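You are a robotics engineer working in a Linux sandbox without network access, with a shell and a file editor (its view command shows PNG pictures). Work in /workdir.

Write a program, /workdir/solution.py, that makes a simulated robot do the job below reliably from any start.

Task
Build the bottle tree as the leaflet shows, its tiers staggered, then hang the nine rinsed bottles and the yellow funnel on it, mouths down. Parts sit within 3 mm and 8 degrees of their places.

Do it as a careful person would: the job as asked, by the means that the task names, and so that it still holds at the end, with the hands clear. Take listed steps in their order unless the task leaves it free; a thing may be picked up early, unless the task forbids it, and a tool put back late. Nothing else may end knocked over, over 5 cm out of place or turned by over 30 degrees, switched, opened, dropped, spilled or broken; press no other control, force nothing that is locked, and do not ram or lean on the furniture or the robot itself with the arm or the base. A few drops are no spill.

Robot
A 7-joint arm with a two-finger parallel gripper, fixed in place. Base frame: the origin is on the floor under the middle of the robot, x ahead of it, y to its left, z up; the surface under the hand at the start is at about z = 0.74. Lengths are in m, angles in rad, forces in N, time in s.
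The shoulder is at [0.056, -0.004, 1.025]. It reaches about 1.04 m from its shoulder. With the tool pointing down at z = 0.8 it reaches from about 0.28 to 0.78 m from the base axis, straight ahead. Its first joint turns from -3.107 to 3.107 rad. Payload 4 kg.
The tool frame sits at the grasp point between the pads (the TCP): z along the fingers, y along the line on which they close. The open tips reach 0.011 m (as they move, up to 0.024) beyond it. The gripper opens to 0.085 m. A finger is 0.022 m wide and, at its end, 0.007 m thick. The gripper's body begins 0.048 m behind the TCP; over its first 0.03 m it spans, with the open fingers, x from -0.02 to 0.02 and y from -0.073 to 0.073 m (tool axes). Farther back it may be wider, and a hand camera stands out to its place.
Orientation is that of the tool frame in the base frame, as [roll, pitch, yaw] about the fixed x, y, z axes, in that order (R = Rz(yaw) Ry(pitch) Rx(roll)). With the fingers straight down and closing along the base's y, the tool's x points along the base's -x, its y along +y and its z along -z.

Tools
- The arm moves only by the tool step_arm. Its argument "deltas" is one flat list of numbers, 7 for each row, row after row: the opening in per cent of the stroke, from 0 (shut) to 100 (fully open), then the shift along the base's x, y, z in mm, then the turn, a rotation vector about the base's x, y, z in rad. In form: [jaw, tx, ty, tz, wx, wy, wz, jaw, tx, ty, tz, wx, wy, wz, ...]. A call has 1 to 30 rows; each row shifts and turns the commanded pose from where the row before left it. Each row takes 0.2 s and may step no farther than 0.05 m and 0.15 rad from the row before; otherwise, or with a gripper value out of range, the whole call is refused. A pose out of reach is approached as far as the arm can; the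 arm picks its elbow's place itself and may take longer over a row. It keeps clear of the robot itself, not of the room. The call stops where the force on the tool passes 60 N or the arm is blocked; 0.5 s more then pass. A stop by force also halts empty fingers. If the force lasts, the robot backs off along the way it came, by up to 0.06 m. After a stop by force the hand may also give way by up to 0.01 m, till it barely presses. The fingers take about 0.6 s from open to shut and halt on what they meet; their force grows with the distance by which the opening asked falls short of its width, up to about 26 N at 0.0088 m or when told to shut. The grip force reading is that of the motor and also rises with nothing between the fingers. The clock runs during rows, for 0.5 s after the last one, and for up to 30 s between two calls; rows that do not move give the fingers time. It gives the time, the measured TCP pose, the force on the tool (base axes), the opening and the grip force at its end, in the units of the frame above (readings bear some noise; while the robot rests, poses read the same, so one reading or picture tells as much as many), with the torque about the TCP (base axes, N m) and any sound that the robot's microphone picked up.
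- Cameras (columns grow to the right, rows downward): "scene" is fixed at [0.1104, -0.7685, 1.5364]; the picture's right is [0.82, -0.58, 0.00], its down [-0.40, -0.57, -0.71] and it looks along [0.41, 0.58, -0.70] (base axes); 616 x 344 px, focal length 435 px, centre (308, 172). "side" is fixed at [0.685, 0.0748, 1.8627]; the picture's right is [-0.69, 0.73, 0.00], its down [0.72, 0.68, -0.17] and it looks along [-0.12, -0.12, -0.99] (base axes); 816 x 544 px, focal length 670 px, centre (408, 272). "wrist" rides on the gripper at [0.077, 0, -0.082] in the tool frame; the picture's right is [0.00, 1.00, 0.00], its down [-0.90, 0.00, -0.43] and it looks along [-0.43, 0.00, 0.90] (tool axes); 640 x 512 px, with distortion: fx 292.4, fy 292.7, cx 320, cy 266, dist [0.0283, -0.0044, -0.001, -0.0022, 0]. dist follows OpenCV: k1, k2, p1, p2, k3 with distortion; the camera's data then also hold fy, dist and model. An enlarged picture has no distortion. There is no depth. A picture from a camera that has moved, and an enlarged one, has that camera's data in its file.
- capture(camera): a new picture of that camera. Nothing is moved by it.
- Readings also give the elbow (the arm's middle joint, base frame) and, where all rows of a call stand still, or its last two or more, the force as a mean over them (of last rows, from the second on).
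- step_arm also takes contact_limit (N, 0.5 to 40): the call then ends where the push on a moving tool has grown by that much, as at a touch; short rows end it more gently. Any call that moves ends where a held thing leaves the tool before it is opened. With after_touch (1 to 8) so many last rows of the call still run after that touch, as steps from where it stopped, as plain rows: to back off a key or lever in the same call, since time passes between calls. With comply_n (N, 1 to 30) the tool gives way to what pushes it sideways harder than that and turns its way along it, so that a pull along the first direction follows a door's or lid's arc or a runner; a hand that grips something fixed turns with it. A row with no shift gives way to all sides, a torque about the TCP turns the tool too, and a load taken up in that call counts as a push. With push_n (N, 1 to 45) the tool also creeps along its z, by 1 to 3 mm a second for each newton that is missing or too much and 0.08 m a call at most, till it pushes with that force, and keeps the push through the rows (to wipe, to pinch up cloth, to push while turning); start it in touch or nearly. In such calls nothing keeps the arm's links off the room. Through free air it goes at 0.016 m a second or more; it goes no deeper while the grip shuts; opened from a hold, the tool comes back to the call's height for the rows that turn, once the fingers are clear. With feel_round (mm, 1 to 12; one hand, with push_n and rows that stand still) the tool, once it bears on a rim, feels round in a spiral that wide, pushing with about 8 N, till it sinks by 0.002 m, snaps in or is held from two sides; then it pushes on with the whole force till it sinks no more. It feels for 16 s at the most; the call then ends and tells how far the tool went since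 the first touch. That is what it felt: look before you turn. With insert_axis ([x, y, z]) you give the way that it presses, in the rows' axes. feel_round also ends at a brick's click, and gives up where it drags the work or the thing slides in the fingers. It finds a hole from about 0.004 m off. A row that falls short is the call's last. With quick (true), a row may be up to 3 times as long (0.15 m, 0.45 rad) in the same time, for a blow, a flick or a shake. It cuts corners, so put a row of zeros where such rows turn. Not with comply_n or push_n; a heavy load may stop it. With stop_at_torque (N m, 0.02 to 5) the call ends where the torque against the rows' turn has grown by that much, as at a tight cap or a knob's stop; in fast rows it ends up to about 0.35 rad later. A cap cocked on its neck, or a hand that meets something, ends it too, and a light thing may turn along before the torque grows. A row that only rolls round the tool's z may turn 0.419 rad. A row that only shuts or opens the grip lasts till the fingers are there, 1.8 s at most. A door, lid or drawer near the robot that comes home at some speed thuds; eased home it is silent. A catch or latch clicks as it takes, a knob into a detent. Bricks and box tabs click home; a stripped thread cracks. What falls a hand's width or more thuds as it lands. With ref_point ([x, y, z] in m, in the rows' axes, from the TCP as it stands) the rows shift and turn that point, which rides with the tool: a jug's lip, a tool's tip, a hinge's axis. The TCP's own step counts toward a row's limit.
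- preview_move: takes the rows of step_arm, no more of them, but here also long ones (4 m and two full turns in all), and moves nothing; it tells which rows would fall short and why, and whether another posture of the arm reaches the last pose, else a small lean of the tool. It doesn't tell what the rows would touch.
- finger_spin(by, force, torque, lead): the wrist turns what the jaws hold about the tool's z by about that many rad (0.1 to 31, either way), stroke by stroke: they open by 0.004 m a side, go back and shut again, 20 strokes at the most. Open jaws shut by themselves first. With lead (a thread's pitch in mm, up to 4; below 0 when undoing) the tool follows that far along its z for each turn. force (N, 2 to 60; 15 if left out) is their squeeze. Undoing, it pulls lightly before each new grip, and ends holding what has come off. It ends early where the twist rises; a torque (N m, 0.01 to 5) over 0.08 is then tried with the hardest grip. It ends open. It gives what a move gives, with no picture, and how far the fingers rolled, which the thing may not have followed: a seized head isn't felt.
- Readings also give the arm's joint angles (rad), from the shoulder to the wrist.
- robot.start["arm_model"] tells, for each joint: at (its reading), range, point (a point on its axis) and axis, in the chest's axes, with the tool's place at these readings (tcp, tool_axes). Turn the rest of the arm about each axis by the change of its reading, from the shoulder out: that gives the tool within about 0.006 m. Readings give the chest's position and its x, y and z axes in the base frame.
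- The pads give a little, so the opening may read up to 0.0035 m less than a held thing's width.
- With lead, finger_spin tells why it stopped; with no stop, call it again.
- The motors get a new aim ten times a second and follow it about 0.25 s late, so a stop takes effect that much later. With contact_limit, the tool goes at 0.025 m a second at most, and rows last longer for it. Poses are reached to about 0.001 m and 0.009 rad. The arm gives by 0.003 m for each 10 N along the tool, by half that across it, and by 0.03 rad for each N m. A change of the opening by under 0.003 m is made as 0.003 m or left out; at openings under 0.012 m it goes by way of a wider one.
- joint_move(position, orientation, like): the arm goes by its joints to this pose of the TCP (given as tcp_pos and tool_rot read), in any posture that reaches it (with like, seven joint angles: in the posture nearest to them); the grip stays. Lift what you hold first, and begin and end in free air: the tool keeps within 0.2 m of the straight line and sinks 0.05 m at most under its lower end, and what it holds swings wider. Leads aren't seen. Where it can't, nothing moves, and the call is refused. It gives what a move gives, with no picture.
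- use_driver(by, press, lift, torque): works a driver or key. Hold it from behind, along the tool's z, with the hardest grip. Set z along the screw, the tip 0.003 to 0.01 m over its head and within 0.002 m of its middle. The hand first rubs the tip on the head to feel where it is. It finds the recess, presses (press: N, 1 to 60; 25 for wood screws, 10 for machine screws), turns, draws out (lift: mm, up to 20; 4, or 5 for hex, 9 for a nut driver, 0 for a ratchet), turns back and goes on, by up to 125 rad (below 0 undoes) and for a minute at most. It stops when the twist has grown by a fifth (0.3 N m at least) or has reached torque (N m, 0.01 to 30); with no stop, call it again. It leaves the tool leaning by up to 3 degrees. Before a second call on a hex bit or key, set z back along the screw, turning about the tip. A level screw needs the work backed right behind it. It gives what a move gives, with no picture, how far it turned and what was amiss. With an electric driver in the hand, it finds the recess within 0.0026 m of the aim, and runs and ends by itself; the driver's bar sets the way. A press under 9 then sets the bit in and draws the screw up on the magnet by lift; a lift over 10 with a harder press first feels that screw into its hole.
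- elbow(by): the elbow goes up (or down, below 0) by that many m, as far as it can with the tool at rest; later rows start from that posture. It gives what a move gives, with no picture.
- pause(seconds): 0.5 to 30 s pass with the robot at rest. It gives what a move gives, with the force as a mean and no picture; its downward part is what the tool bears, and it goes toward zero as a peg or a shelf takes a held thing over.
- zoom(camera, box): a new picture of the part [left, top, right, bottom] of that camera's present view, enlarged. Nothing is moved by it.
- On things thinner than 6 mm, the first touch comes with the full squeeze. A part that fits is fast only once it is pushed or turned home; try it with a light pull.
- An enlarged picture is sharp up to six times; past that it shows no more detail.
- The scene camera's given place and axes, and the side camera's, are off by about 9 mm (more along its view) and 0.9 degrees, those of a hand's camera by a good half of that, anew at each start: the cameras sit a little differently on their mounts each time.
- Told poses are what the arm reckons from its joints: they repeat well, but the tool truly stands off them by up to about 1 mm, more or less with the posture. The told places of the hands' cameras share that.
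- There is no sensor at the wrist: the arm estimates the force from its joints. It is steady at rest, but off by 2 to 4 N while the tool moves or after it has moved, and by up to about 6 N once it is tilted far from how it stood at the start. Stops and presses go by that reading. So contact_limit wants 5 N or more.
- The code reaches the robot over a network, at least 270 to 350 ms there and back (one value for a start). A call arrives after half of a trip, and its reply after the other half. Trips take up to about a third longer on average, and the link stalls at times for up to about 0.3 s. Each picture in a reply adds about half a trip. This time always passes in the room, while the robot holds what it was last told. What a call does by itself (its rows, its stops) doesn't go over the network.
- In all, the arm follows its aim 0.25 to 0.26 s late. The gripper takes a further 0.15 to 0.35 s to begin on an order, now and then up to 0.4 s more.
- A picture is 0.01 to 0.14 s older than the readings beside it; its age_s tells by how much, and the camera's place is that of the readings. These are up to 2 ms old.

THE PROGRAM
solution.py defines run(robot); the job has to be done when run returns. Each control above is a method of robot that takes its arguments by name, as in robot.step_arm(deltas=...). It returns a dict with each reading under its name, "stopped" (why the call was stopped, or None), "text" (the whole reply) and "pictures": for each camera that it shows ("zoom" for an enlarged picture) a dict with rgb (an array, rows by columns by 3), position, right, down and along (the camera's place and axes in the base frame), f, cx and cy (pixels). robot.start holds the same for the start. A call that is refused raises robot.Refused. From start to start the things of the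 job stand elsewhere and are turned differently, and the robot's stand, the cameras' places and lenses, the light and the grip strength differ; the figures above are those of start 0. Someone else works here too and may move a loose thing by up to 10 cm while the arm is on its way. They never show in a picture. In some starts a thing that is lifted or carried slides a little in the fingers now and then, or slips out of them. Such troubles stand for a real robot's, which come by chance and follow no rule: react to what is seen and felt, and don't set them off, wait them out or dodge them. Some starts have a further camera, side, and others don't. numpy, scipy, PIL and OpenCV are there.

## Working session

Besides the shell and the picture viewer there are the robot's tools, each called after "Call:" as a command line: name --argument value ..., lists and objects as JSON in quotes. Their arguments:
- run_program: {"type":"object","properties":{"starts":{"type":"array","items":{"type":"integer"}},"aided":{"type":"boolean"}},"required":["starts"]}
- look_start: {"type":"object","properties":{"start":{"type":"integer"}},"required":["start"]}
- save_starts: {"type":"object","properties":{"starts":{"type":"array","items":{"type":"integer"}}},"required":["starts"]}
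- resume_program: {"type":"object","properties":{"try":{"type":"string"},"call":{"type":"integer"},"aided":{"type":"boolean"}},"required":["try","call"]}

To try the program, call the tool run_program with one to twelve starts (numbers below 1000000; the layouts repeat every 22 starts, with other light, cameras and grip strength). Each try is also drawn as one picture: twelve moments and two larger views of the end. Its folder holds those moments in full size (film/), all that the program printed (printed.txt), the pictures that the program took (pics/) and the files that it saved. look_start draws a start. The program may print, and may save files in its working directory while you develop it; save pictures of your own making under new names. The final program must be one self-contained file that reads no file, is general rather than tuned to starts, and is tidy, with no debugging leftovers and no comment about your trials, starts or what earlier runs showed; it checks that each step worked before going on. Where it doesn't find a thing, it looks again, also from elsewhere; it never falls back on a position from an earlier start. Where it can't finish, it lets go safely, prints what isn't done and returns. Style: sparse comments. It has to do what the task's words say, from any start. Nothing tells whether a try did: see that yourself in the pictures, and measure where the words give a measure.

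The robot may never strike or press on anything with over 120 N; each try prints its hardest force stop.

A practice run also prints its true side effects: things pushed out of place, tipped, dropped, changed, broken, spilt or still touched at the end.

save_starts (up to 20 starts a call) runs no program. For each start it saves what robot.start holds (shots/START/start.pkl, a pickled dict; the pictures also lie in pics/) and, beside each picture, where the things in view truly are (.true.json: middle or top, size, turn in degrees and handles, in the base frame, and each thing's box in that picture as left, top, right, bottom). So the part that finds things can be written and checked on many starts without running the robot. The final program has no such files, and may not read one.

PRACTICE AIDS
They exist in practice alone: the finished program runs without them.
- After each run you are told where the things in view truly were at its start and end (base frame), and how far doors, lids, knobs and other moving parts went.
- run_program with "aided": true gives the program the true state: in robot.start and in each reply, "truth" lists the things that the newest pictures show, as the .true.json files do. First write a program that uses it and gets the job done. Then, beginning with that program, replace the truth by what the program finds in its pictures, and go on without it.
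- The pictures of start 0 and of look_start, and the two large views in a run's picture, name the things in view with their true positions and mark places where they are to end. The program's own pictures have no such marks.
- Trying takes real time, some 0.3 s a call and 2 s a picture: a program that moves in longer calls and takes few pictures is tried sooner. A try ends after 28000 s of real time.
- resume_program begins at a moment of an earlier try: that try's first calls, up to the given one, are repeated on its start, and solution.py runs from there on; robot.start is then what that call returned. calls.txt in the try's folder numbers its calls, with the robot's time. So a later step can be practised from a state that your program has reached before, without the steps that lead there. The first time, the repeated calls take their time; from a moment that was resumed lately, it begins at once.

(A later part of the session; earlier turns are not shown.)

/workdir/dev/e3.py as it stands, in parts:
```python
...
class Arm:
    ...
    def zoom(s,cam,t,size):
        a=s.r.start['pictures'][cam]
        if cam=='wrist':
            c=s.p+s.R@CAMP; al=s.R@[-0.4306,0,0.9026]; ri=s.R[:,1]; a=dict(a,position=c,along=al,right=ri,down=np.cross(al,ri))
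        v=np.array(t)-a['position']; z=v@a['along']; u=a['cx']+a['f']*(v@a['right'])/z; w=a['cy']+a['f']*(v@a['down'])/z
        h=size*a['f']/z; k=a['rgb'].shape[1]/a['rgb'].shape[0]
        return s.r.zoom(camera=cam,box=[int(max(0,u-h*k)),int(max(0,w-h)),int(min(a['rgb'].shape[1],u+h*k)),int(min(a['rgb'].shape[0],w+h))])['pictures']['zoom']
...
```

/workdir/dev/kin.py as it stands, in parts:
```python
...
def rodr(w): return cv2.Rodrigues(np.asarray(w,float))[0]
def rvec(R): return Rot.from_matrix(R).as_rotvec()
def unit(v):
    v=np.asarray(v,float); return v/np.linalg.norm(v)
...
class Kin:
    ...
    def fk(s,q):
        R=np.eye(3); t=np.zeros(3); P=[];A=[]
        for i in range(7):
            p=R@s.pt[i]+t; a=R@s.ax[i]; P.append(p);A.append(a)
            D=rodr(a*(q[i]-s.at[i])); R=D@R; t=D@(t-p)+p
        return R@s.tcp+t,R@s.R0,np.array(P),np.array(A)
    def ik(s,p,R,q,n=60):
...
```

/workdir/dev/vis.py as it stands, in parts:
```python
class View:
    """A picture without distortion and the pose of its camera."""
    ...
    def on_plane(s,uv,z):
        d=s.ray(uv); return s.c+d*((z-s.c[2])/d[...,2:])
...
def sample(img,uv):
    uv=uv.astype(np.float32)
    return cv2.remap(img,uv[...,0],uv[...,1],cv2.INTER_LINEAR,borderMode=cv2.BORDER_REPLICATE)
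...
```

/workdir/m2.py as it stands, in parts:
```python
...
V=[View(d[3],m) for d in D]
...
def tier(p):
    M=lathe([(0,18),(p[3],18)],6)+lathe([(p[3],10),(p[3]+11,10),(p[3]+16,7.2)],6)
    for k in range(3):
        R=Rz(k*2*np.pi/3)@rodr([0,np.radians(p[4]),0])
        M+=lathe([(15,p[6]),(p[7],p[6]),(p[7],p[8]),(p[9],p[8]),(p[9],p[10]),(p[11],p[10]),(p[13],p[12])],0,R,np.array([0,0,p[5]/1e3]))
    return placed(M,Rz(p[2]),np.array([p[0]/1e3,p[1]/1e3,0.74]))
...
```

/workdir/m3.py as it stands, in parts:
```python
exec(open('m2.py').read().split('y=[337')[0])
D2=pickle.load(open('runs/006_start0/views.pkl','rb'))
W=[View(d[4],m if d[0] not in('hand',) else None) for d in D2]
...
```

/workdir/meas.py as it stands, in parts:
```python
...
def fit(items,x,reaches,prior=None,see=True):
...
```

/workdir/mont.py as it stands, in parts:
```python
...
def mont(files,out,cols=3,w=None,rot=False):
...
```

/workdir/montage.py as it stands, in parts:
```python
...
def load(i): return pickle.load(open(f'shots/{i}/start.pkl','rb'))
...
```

View /workdir/pics/a.jpg

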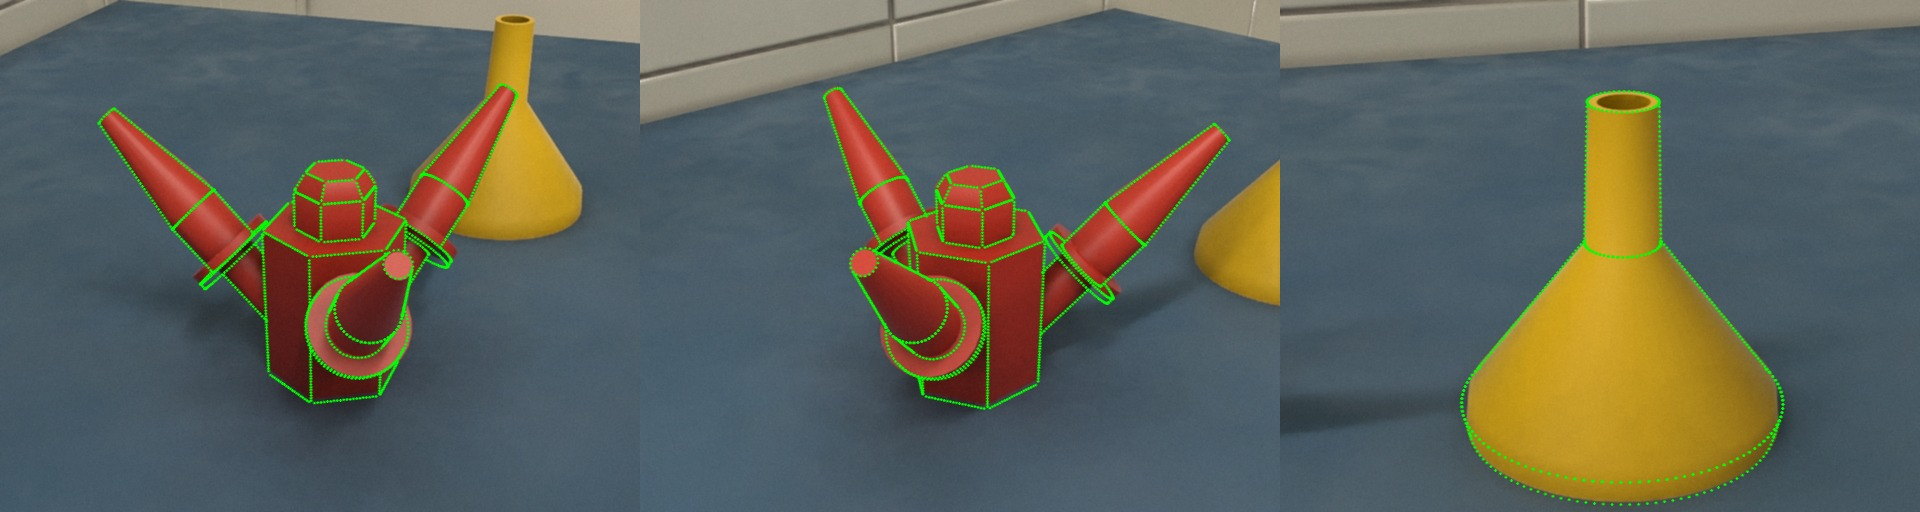

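View /workdir/pics/b.jpg

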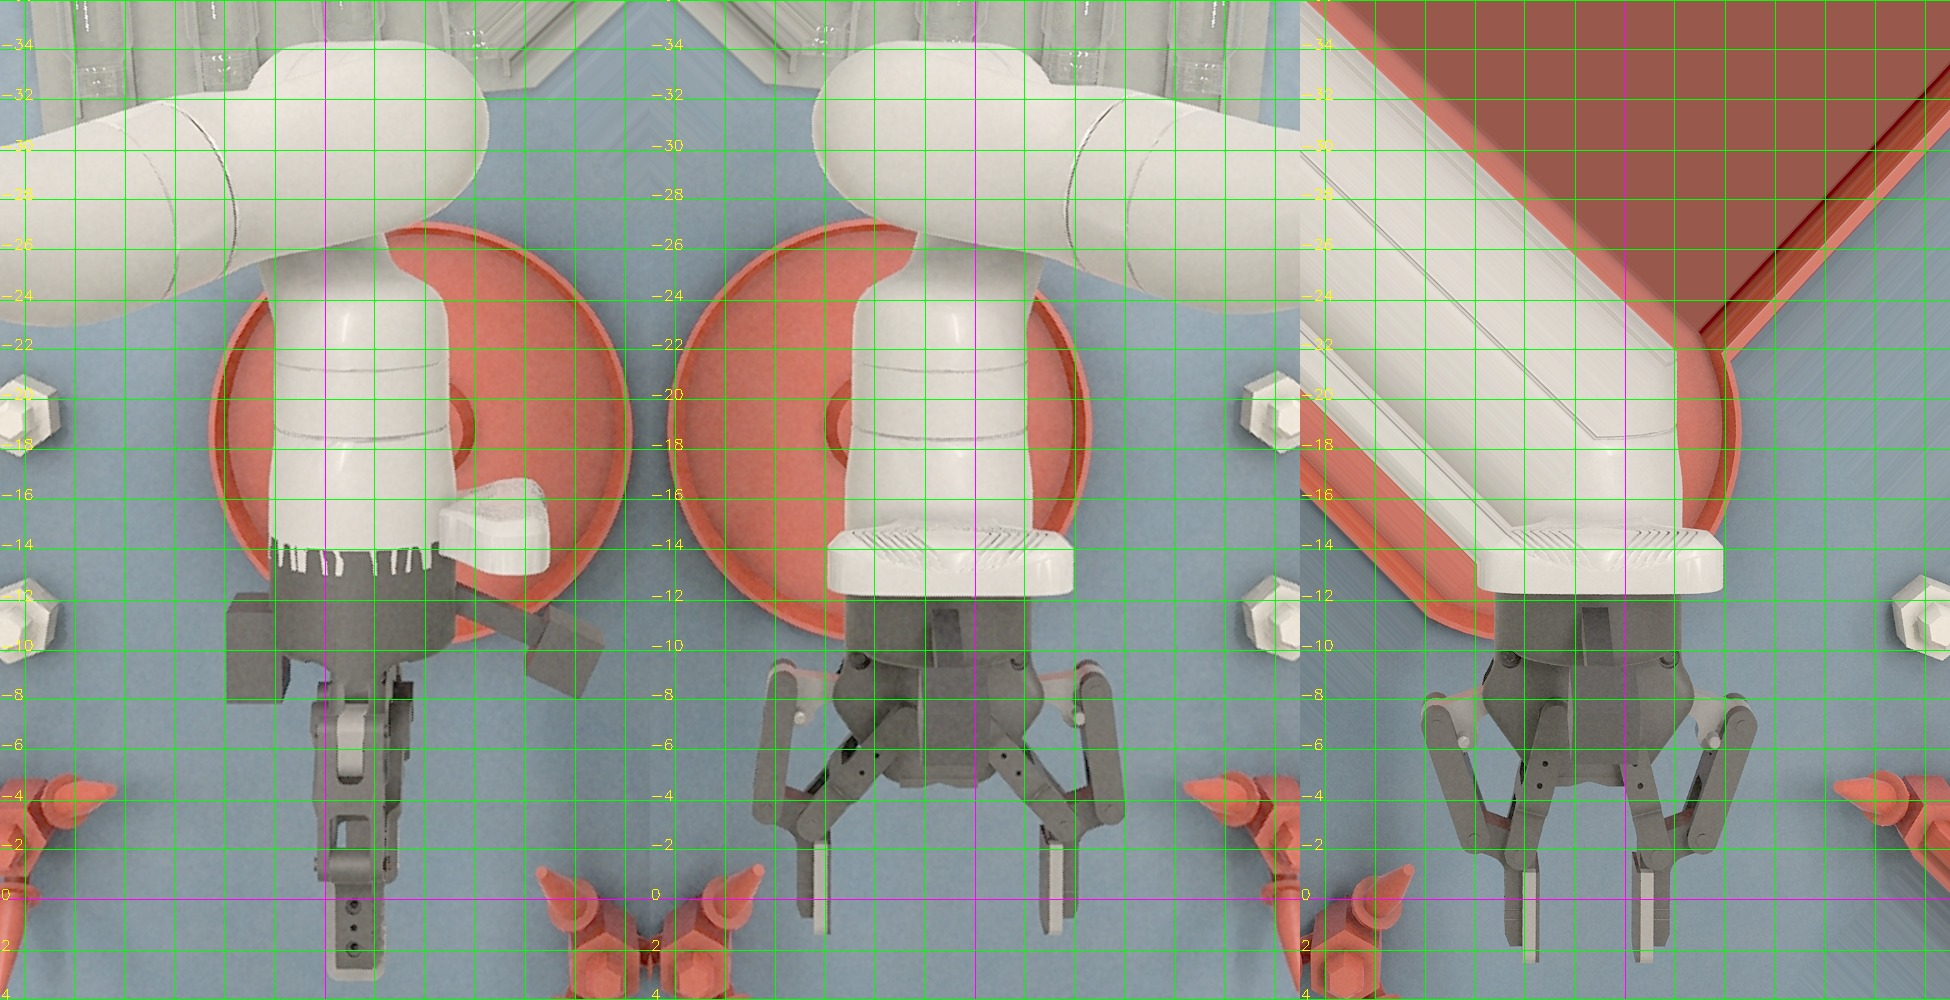

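```bash
cd /workdir; cat > t_ik.py <<'E'
exec(open('dev/kin.py').read())
import pickle,re
np.set_printoptions(precision=3,suppress=True,linewidth=150)
K=Kin(pickle.load(open('shots/0/start.pkl','rb')))
Q=[np.array(re.findall(r'\[([^\]]*)\]',l)[2].split(),float) for l in open('runs/006_start0/printed.txt') if ' err ' in l]
pairs=[(K.at,np.array([-0.628, 0.902, -1.381, 1.009, 0.904, 1.778, 2.754])),(np.array([-0.628, 0.902, -1.381, 1.009, 0.904, 1.778, 2.754]),np.array([-0.846, 0.922, -1.438, 1.485, 1.206, 1.107, 2.487])),(K.at,np.array([-0.977, 0.532, -1.306, 1.97, 1.813, 0.51, 1.614]))]+list(zip(Q[7:-4],Q[8:-3]))
for a,b in pairs:
    p0,R0,_,_=K.fk(a); p1,R1,_,_=K.fk(b); w=rvec(R1@R0.T); q=a
    for t in np.linspace(0,1,60):
        q=K.ik(p0+t*(p1-p0),rodr(w*t)@R0,q)
        if q is None: break
    print(a,'->',b,'sim-real',None if q is None else q-b)
p,R,P,A=K.fk(np.zeros(7)); print(p,R,P,A)
for i in range(22):
    s=pickle.load(open(f'shots/{i}/start.pkl','rb')); print(i,s['joint angles'],s['chest position'],s['chest axes'][0],s['tool_rot'],Kin(s).fk(np.zeros(7))[0])
E
python3 t_ik.py
```

```text
[-0.75   0.661 -1.589  1.463  0.664  1.666  2.372] -> [-0.628  0.902 -1.381  1.009  0.904  1.778  2.754] sim-real [-0.001  0.008 -0.019  0.     0.015  0.008 -0.007]
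[-0.628  0.902 -1.381  1.009  0.904  1.778  2.754] -> [-0.846  0.922 -1.438  1.485  1.206  1.107  2.487] sim-real [ 0.001 -0.011  0.017 -0.    -0.016 -0.014  0.007]
[-0.75   0.661 -1.589  1.463  0.664  1.666  2.372] -> [-0.977  0.532 -1.306  1.97   1.813  0.51   1.614] sim-real [-0.031  0.115 -0.146 -0.001  0.009  0.151  0.062]
[-0.998  1.265 -2.059  1.534  1.269  2.042  3.063] -> [-1.161  0.958 -1.311  1.306  0.918  1.517  0.922] sim-real None
[-1.161  0.958 -1.311  1.306  0.918  1.517  0.922] -> [-0.674  0.935 -1.035  0.628  0.796  1.808  0.127] sim-real [-0.003  0.005 -0.023  0.     0.019  0.005 -0.006]
[-0.674  0.935 -1.035  0.628  0.796  1.808  0.127] -> [-0.049  0.965 -0.283  1.407  1.655  1.812 -0.785] sim-real [-0.062  0.022 -0.119 -0.003  0.071  0.074  0.009]
[-0.049  0.965 -0.283  1.407  1.655  1.812 -0.785] -> [-0.024  0.958 -0.23   1.41   1.627  1.777 -2.363] sim-real [-0.052  0.015 -0.098 -0.003  0.057  0.06   0.005]
[-0.024  0.958 -0.23   1.41   1.627  1.777 -2.363] -> [-0.021  0.963 -0.229  1.398  1.62   1.782 -2.351] sim-real [-0.001 -0.    -0.001  0.001  0.001  0.    -0.001]
[-0.021  0.963 -0.229  1.398  1.62   1.782 -2.351] -> [-0.021  0.956 -0.23   1.41   1.625  1.777 -2.356] sim-real [-0.     0.001 -0.    -0.001 -0.     0.001  0.   ]
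[-0.021  0.956 -0.23   1.41   1.625  1.777 -2.356] -> [-0.038  1.274 -0.26   1.501  1.848  1.499 -2.714] sim-real [-0.001  0.    -0.001  0.     0.001  0.001  0.   ]
[-0.038  1.274 -0.26   1.501  1.848  1.499 -2.714] -> [ 0.689  2.054  1.384  2.197 -0.12  -0.888 -1.946] sim-real [-1.181 -0.789 -1.651 -0.036  2.939  2.598 -1.058]
[ 0.689  2.054  1.384  2.197 -0.12  -0.888 -1.946] -> [ 0.288  1.215  1.524  1.993  1.056 -1.117 -1.742] sim-real [-0.006  0.228  0.232  0.    -0.057 -0.257 -0.176]
[ 0.288  1.215  1.524  1.993  1.056 -1.117 -1.742] -> [-0.059  1.18   1.506  1.792  1.121 -1.26  -1.669] sim-real [ 0. -0. -0.  0.  0.  0.  0.]
[-0.059  1.18   1.506  1.792  1.121 -1.26  -1.669] -> [-0.531  1.613  1.026  1.747  0.253 -1.925 -0.935] sim-real [ 0.003  0.004  0.005  0.    -0.006 -0.002 -0.006]
[-0.531  1.613  1.026  1.747  0.253 -1.925 -0.935] -> [-1.599  0.672 -1.056  2.527  0.302 -0.993  0.476] sim-real None
[0.06  0.001 2.069] [[-1.  0. -0.]
 [-0. -1. -0.]
 [-0. -0.  1.]] [[ 0.06   0.     0.896]
 [ 0.06  -0.005  1.025]
 [ 0.06  -0.012  1.235]
 [ 0.06  -0.005  1.446]
 [ 0.06   0.001  1.654]
 [ 0.06   0.001  1.76 ]
 [ 0.06   0.001  1.927]] [[ 0.  0.  1.]
 [-0.  1.  0.]
 [-0.  0. -1.]
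 [-0.  1.  0.]
 [ 0.  0. -1.]
 [-0.  1.  0.]
 [ 0.  0. -1.]]
0 [-0.75, 0.661, -1.588, 1.463, 0.665, 1.667, 2.372] [0.0002, 0.0001, 1.0247] [1.0, 0.0004, 0.0] [3.142, 0.0, -3.142] [0.06  0.001 2.069]
1 [0.014, 0.511, 0.674, 1.435, -0.321, 1.306, -2.457] [-0.0001, -0.0001, 1.0248] [1.0, 0.0004, 0.0] [3.141, 0.0, -3.138] [0.06  0.001 2.069]
2 [0.721, 0.257, -0.066, 1.494, 0.017, 1.395, 2.353] [0.0001, -0.0, 1.025] [1.0, 0.0, 0.0] [3.141, -0.002, 3.14] [0.06  0.001 2.07 ]
3 [0.115, 0.475, 0.731, 1.412, -0.316, 1.374, -2.519] [-0.0, 0.0001, 1.0247] [1.0, 0.0004, 0.0] [-3.141, 0.0, -3.14] [0.06  0.002 2.069]
4 [0.033, 0.513, 0.71, 1.421, -0.337, 1.328, -2.449] [0.0001, -0.0001, 1.0249] [1.0, 0.0004, 0.0] [-3.141, 0.002, -3.14] [0.06  0.001 2.07 ]
5 [0.113, 0.496, 0.724, 1.375, -0.325, 1.393, -2.534] [-0.0001, -0.0001, 1.0247] [1.0, 0.0004, 0.0] [-3.142, 0.0, -3.142] [0.06  0.001 2.069]
6 [1.405, 0.344, 0.0, 1.48, 0.0, 1.318, 1.738] [-0.0, -0.0001, 1.0247] [1.0, 0.0, 0.0] [-3.14, 0.0, 3.141] [0.06  0.001 2.069]
7 [2.225, -0.775, 1.351, 1.527, 0.768, 1.756, 2.358] [0.0001, -0.0, 1.0249] [1.0, 0.0, 0.0] [3.142, 0.0, 3.141] [0.06  0.001 2.069]
8 [0.693, 0.37, -0.099, 1.426, 0.037, 1.346, 2.349] [-0.0001, -0.0001, 1.0249] [1.0, 0.0004, 0.0] [-3.142, 0.0, 3.141] [0.06  0.001 2.069]
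9 [-0.325, 0.33, 0.386, 1.648, -0.131, 1.19, -2.4] [0.0001, 0.0001, 1.0247] [1.0, 0.0004, 0.0] [-3.142, 0.0, -3.14] [0.06  0.002 2.069]
10 [-0.225, 0.48, 0.557, 1.339, -0.25, 1.393, -2.365] [0.0001, 0.0, 1.0248] [1.0, 0.0004, 0.0] [3.141, 0.0, -3.14] [0.06  0.001 2.069]
11 [0.562, 0.251, -0.185, 1.471, 0.045, 1.422, 2.391] [0.0, 0.0001, 1.0249] [1.0, 0.0004, 0.0] [3.14, 0.0, 3.14] [0.06  0.001 2.07 ]
12 [0.098, 0.52, 0.714, 1.445, -0.344, 1.304, -2.501] [0.0, -0.0001, 1.0249] [1.0, 0.0004, 0.0] [3.142, 0.0, 3.141] [0.06  0.001 2.07 ]
13 [-0.709, 0.403, -1.367, 1.55, 0.394, 1.511, 2.475] [0.0, 0.0, 1.0249] [1.0, 0.0004, 0.0] [3.141, 0.0, -3.141] [0.06  0.001 2.069]
14 [-0.059, 0.302, -0.625, 1.578, 0.18, 1.318, 2.555] [-0.0002, 0.0001, 1.0249] [1.0, 0.0004, 0.0] [3.14, 0.002, -3.14] [0.06  0.001 2.07 ]
15 [-2.454, -0.744, -1.463, 1.487, -0.745, 1.705, -2.236] [-0.0001, 0.0001, 1.0247] [1.0, 0.0004, 0.0] [3.141, 0.001, -3.142] [0.06  0.001 2.069]
16 [0.326, 0.265, 0.73, 1.616, -0.182, 1.33, -2.71] [0.0001, 0.0001, 1.0248] [1.0, 0.0004, 0.0] [3.142, 0.0, -3.141] [0.06  0.002 2.069]
17 [-0.55, 0.372, -1.178, 1.501, 0.344, 1.497, 2.512] [-0.0, -0.0001, 1.0248] [1.0, 0.0, 0.0] [3.141, 0.002, -3.142] [0.06  0.001 2.069]
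18 [2.22, -0.745, 1.377, 1.513, 0.742, 1.744, 2.388] [0.0, 0.0001, 1.0247] [1.0, 0.0, 0.0] [-3.141, 0.0, -3.142] [0.06  0.001 2.069]
19 [0.38, 0.389, 0.904, 1.541, -0.309, 1.361, -2.59] [0.0001, -0.0002, 1.0248] [1.0, 0.0, 0.0] [-3.14, 0.0, 3.141] [0.06  0.001 2.069]
20 [-0.473, 0.382, -1.072, 1.456, 0.335, 1.499, 2.55] [0.0001, 0.0001, 1.0247] [1.0, 0.0, 0.0] [3.142, 0.002, 3.14] [0.06  0.001 2.069]
21 [0.777, 0.394, -0.124, 1.543, 0.051, 1.208, 2.232] [0.0002, -0.0001, 1.0248] [1.0, 0.0, 0.0] [3.141, 0.0, 3.141] [0.06  0.001 2.069]
```

```bash
cd /workdir; cat > m4.py <<'E'
exec(open('m2.py').read().split('y=[337')[0])
D2=pickle.load(open('runs/006_start0/views.pkl','rb'))
W=[View(d[4],m if d[0] not in('hand',) else None) for d in D2]
t=np.array([523.2,-502.2,np.radians(-94),48,45.1,1.8,6.6,45.7,13.6,48.6,8.5,63,3.1,98.4, 728.4,-393.1,2.074])
it=[(V[7],lambda p:(tier(p),m))]+[(W[i],lambda p:(tier(np.r_[p[14:],p[3:14]]),m)) for i in (7,8,9)]
t=fit(it,t,[5,4,4,3,3],np.full(17,3.)); print(t)
# leaflet from the wrist pictures of run 4 and 3
v=View(dict(json:=__import__('json').load(open('runs/003_start0/pics/005_zoom.json')),rgb=np.array(Image.open('runs/003_start0/pics/005_zoom.png'))),m)
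print('leaf corner',v.on_plane([[81,352],[639,355]],0.742))
s=pickle.load(open('shots/0/start.pkl','rb'))
a,b=View(s['pictures']['scene']),View(s['pictures']['side'])
def tri(pairs):
    A=0;B=0
    for v,u in pairs:
        d=unit(v.ray(u)); P=np.eye(3)-np.outer(d,d); A=A+P;B=B+P@v.c
    return np.linalg.solve(A,B)
print(tri([(a,(407,161)),(b,(223,320))]),tri([(a,(473,55)),(b,(85,384))]), a.on_plane([[321,90],[452,135]],0.74))
ims=[]
for i in range(22):
    s=pickle.load(open(f'shots/{i}/start.pkl','rb')); v=View(s['pictures']['side'])
    y,x=np.meshgrid(np.arange(0.8,-0.85,-0.005),np.arange(1.25,0.0,-0.005))
    im=sample(v.rgb,v.px(np.dstack([x,y,x*0+0.74]))); cv2.putText(im,str(i),(5,20),0,.7,(255,255,0),2); ims.append(im)
mont(ims,'pics/a.jpg',6)
E
python3 m4.py
```

```text
med res 0.3883854212033588
[ 523.253 -502.243   -1.638   47.978   45.088    1.432    6.611   46.013   13.87    49.025    8.467   63.446    3.088   98.662  728.439 -393.185
    2.074]
leaf corner [[ 0.795 -0.227  0.742]
 [ 0.798  0.108  0.742]]
[ 0.816 -0.228  0.742] [ 0.965 -0.23   1.006] [[ 0.828  0.175  0.74 ]
 [ 0.999 -0.222  0.74 ]]
```

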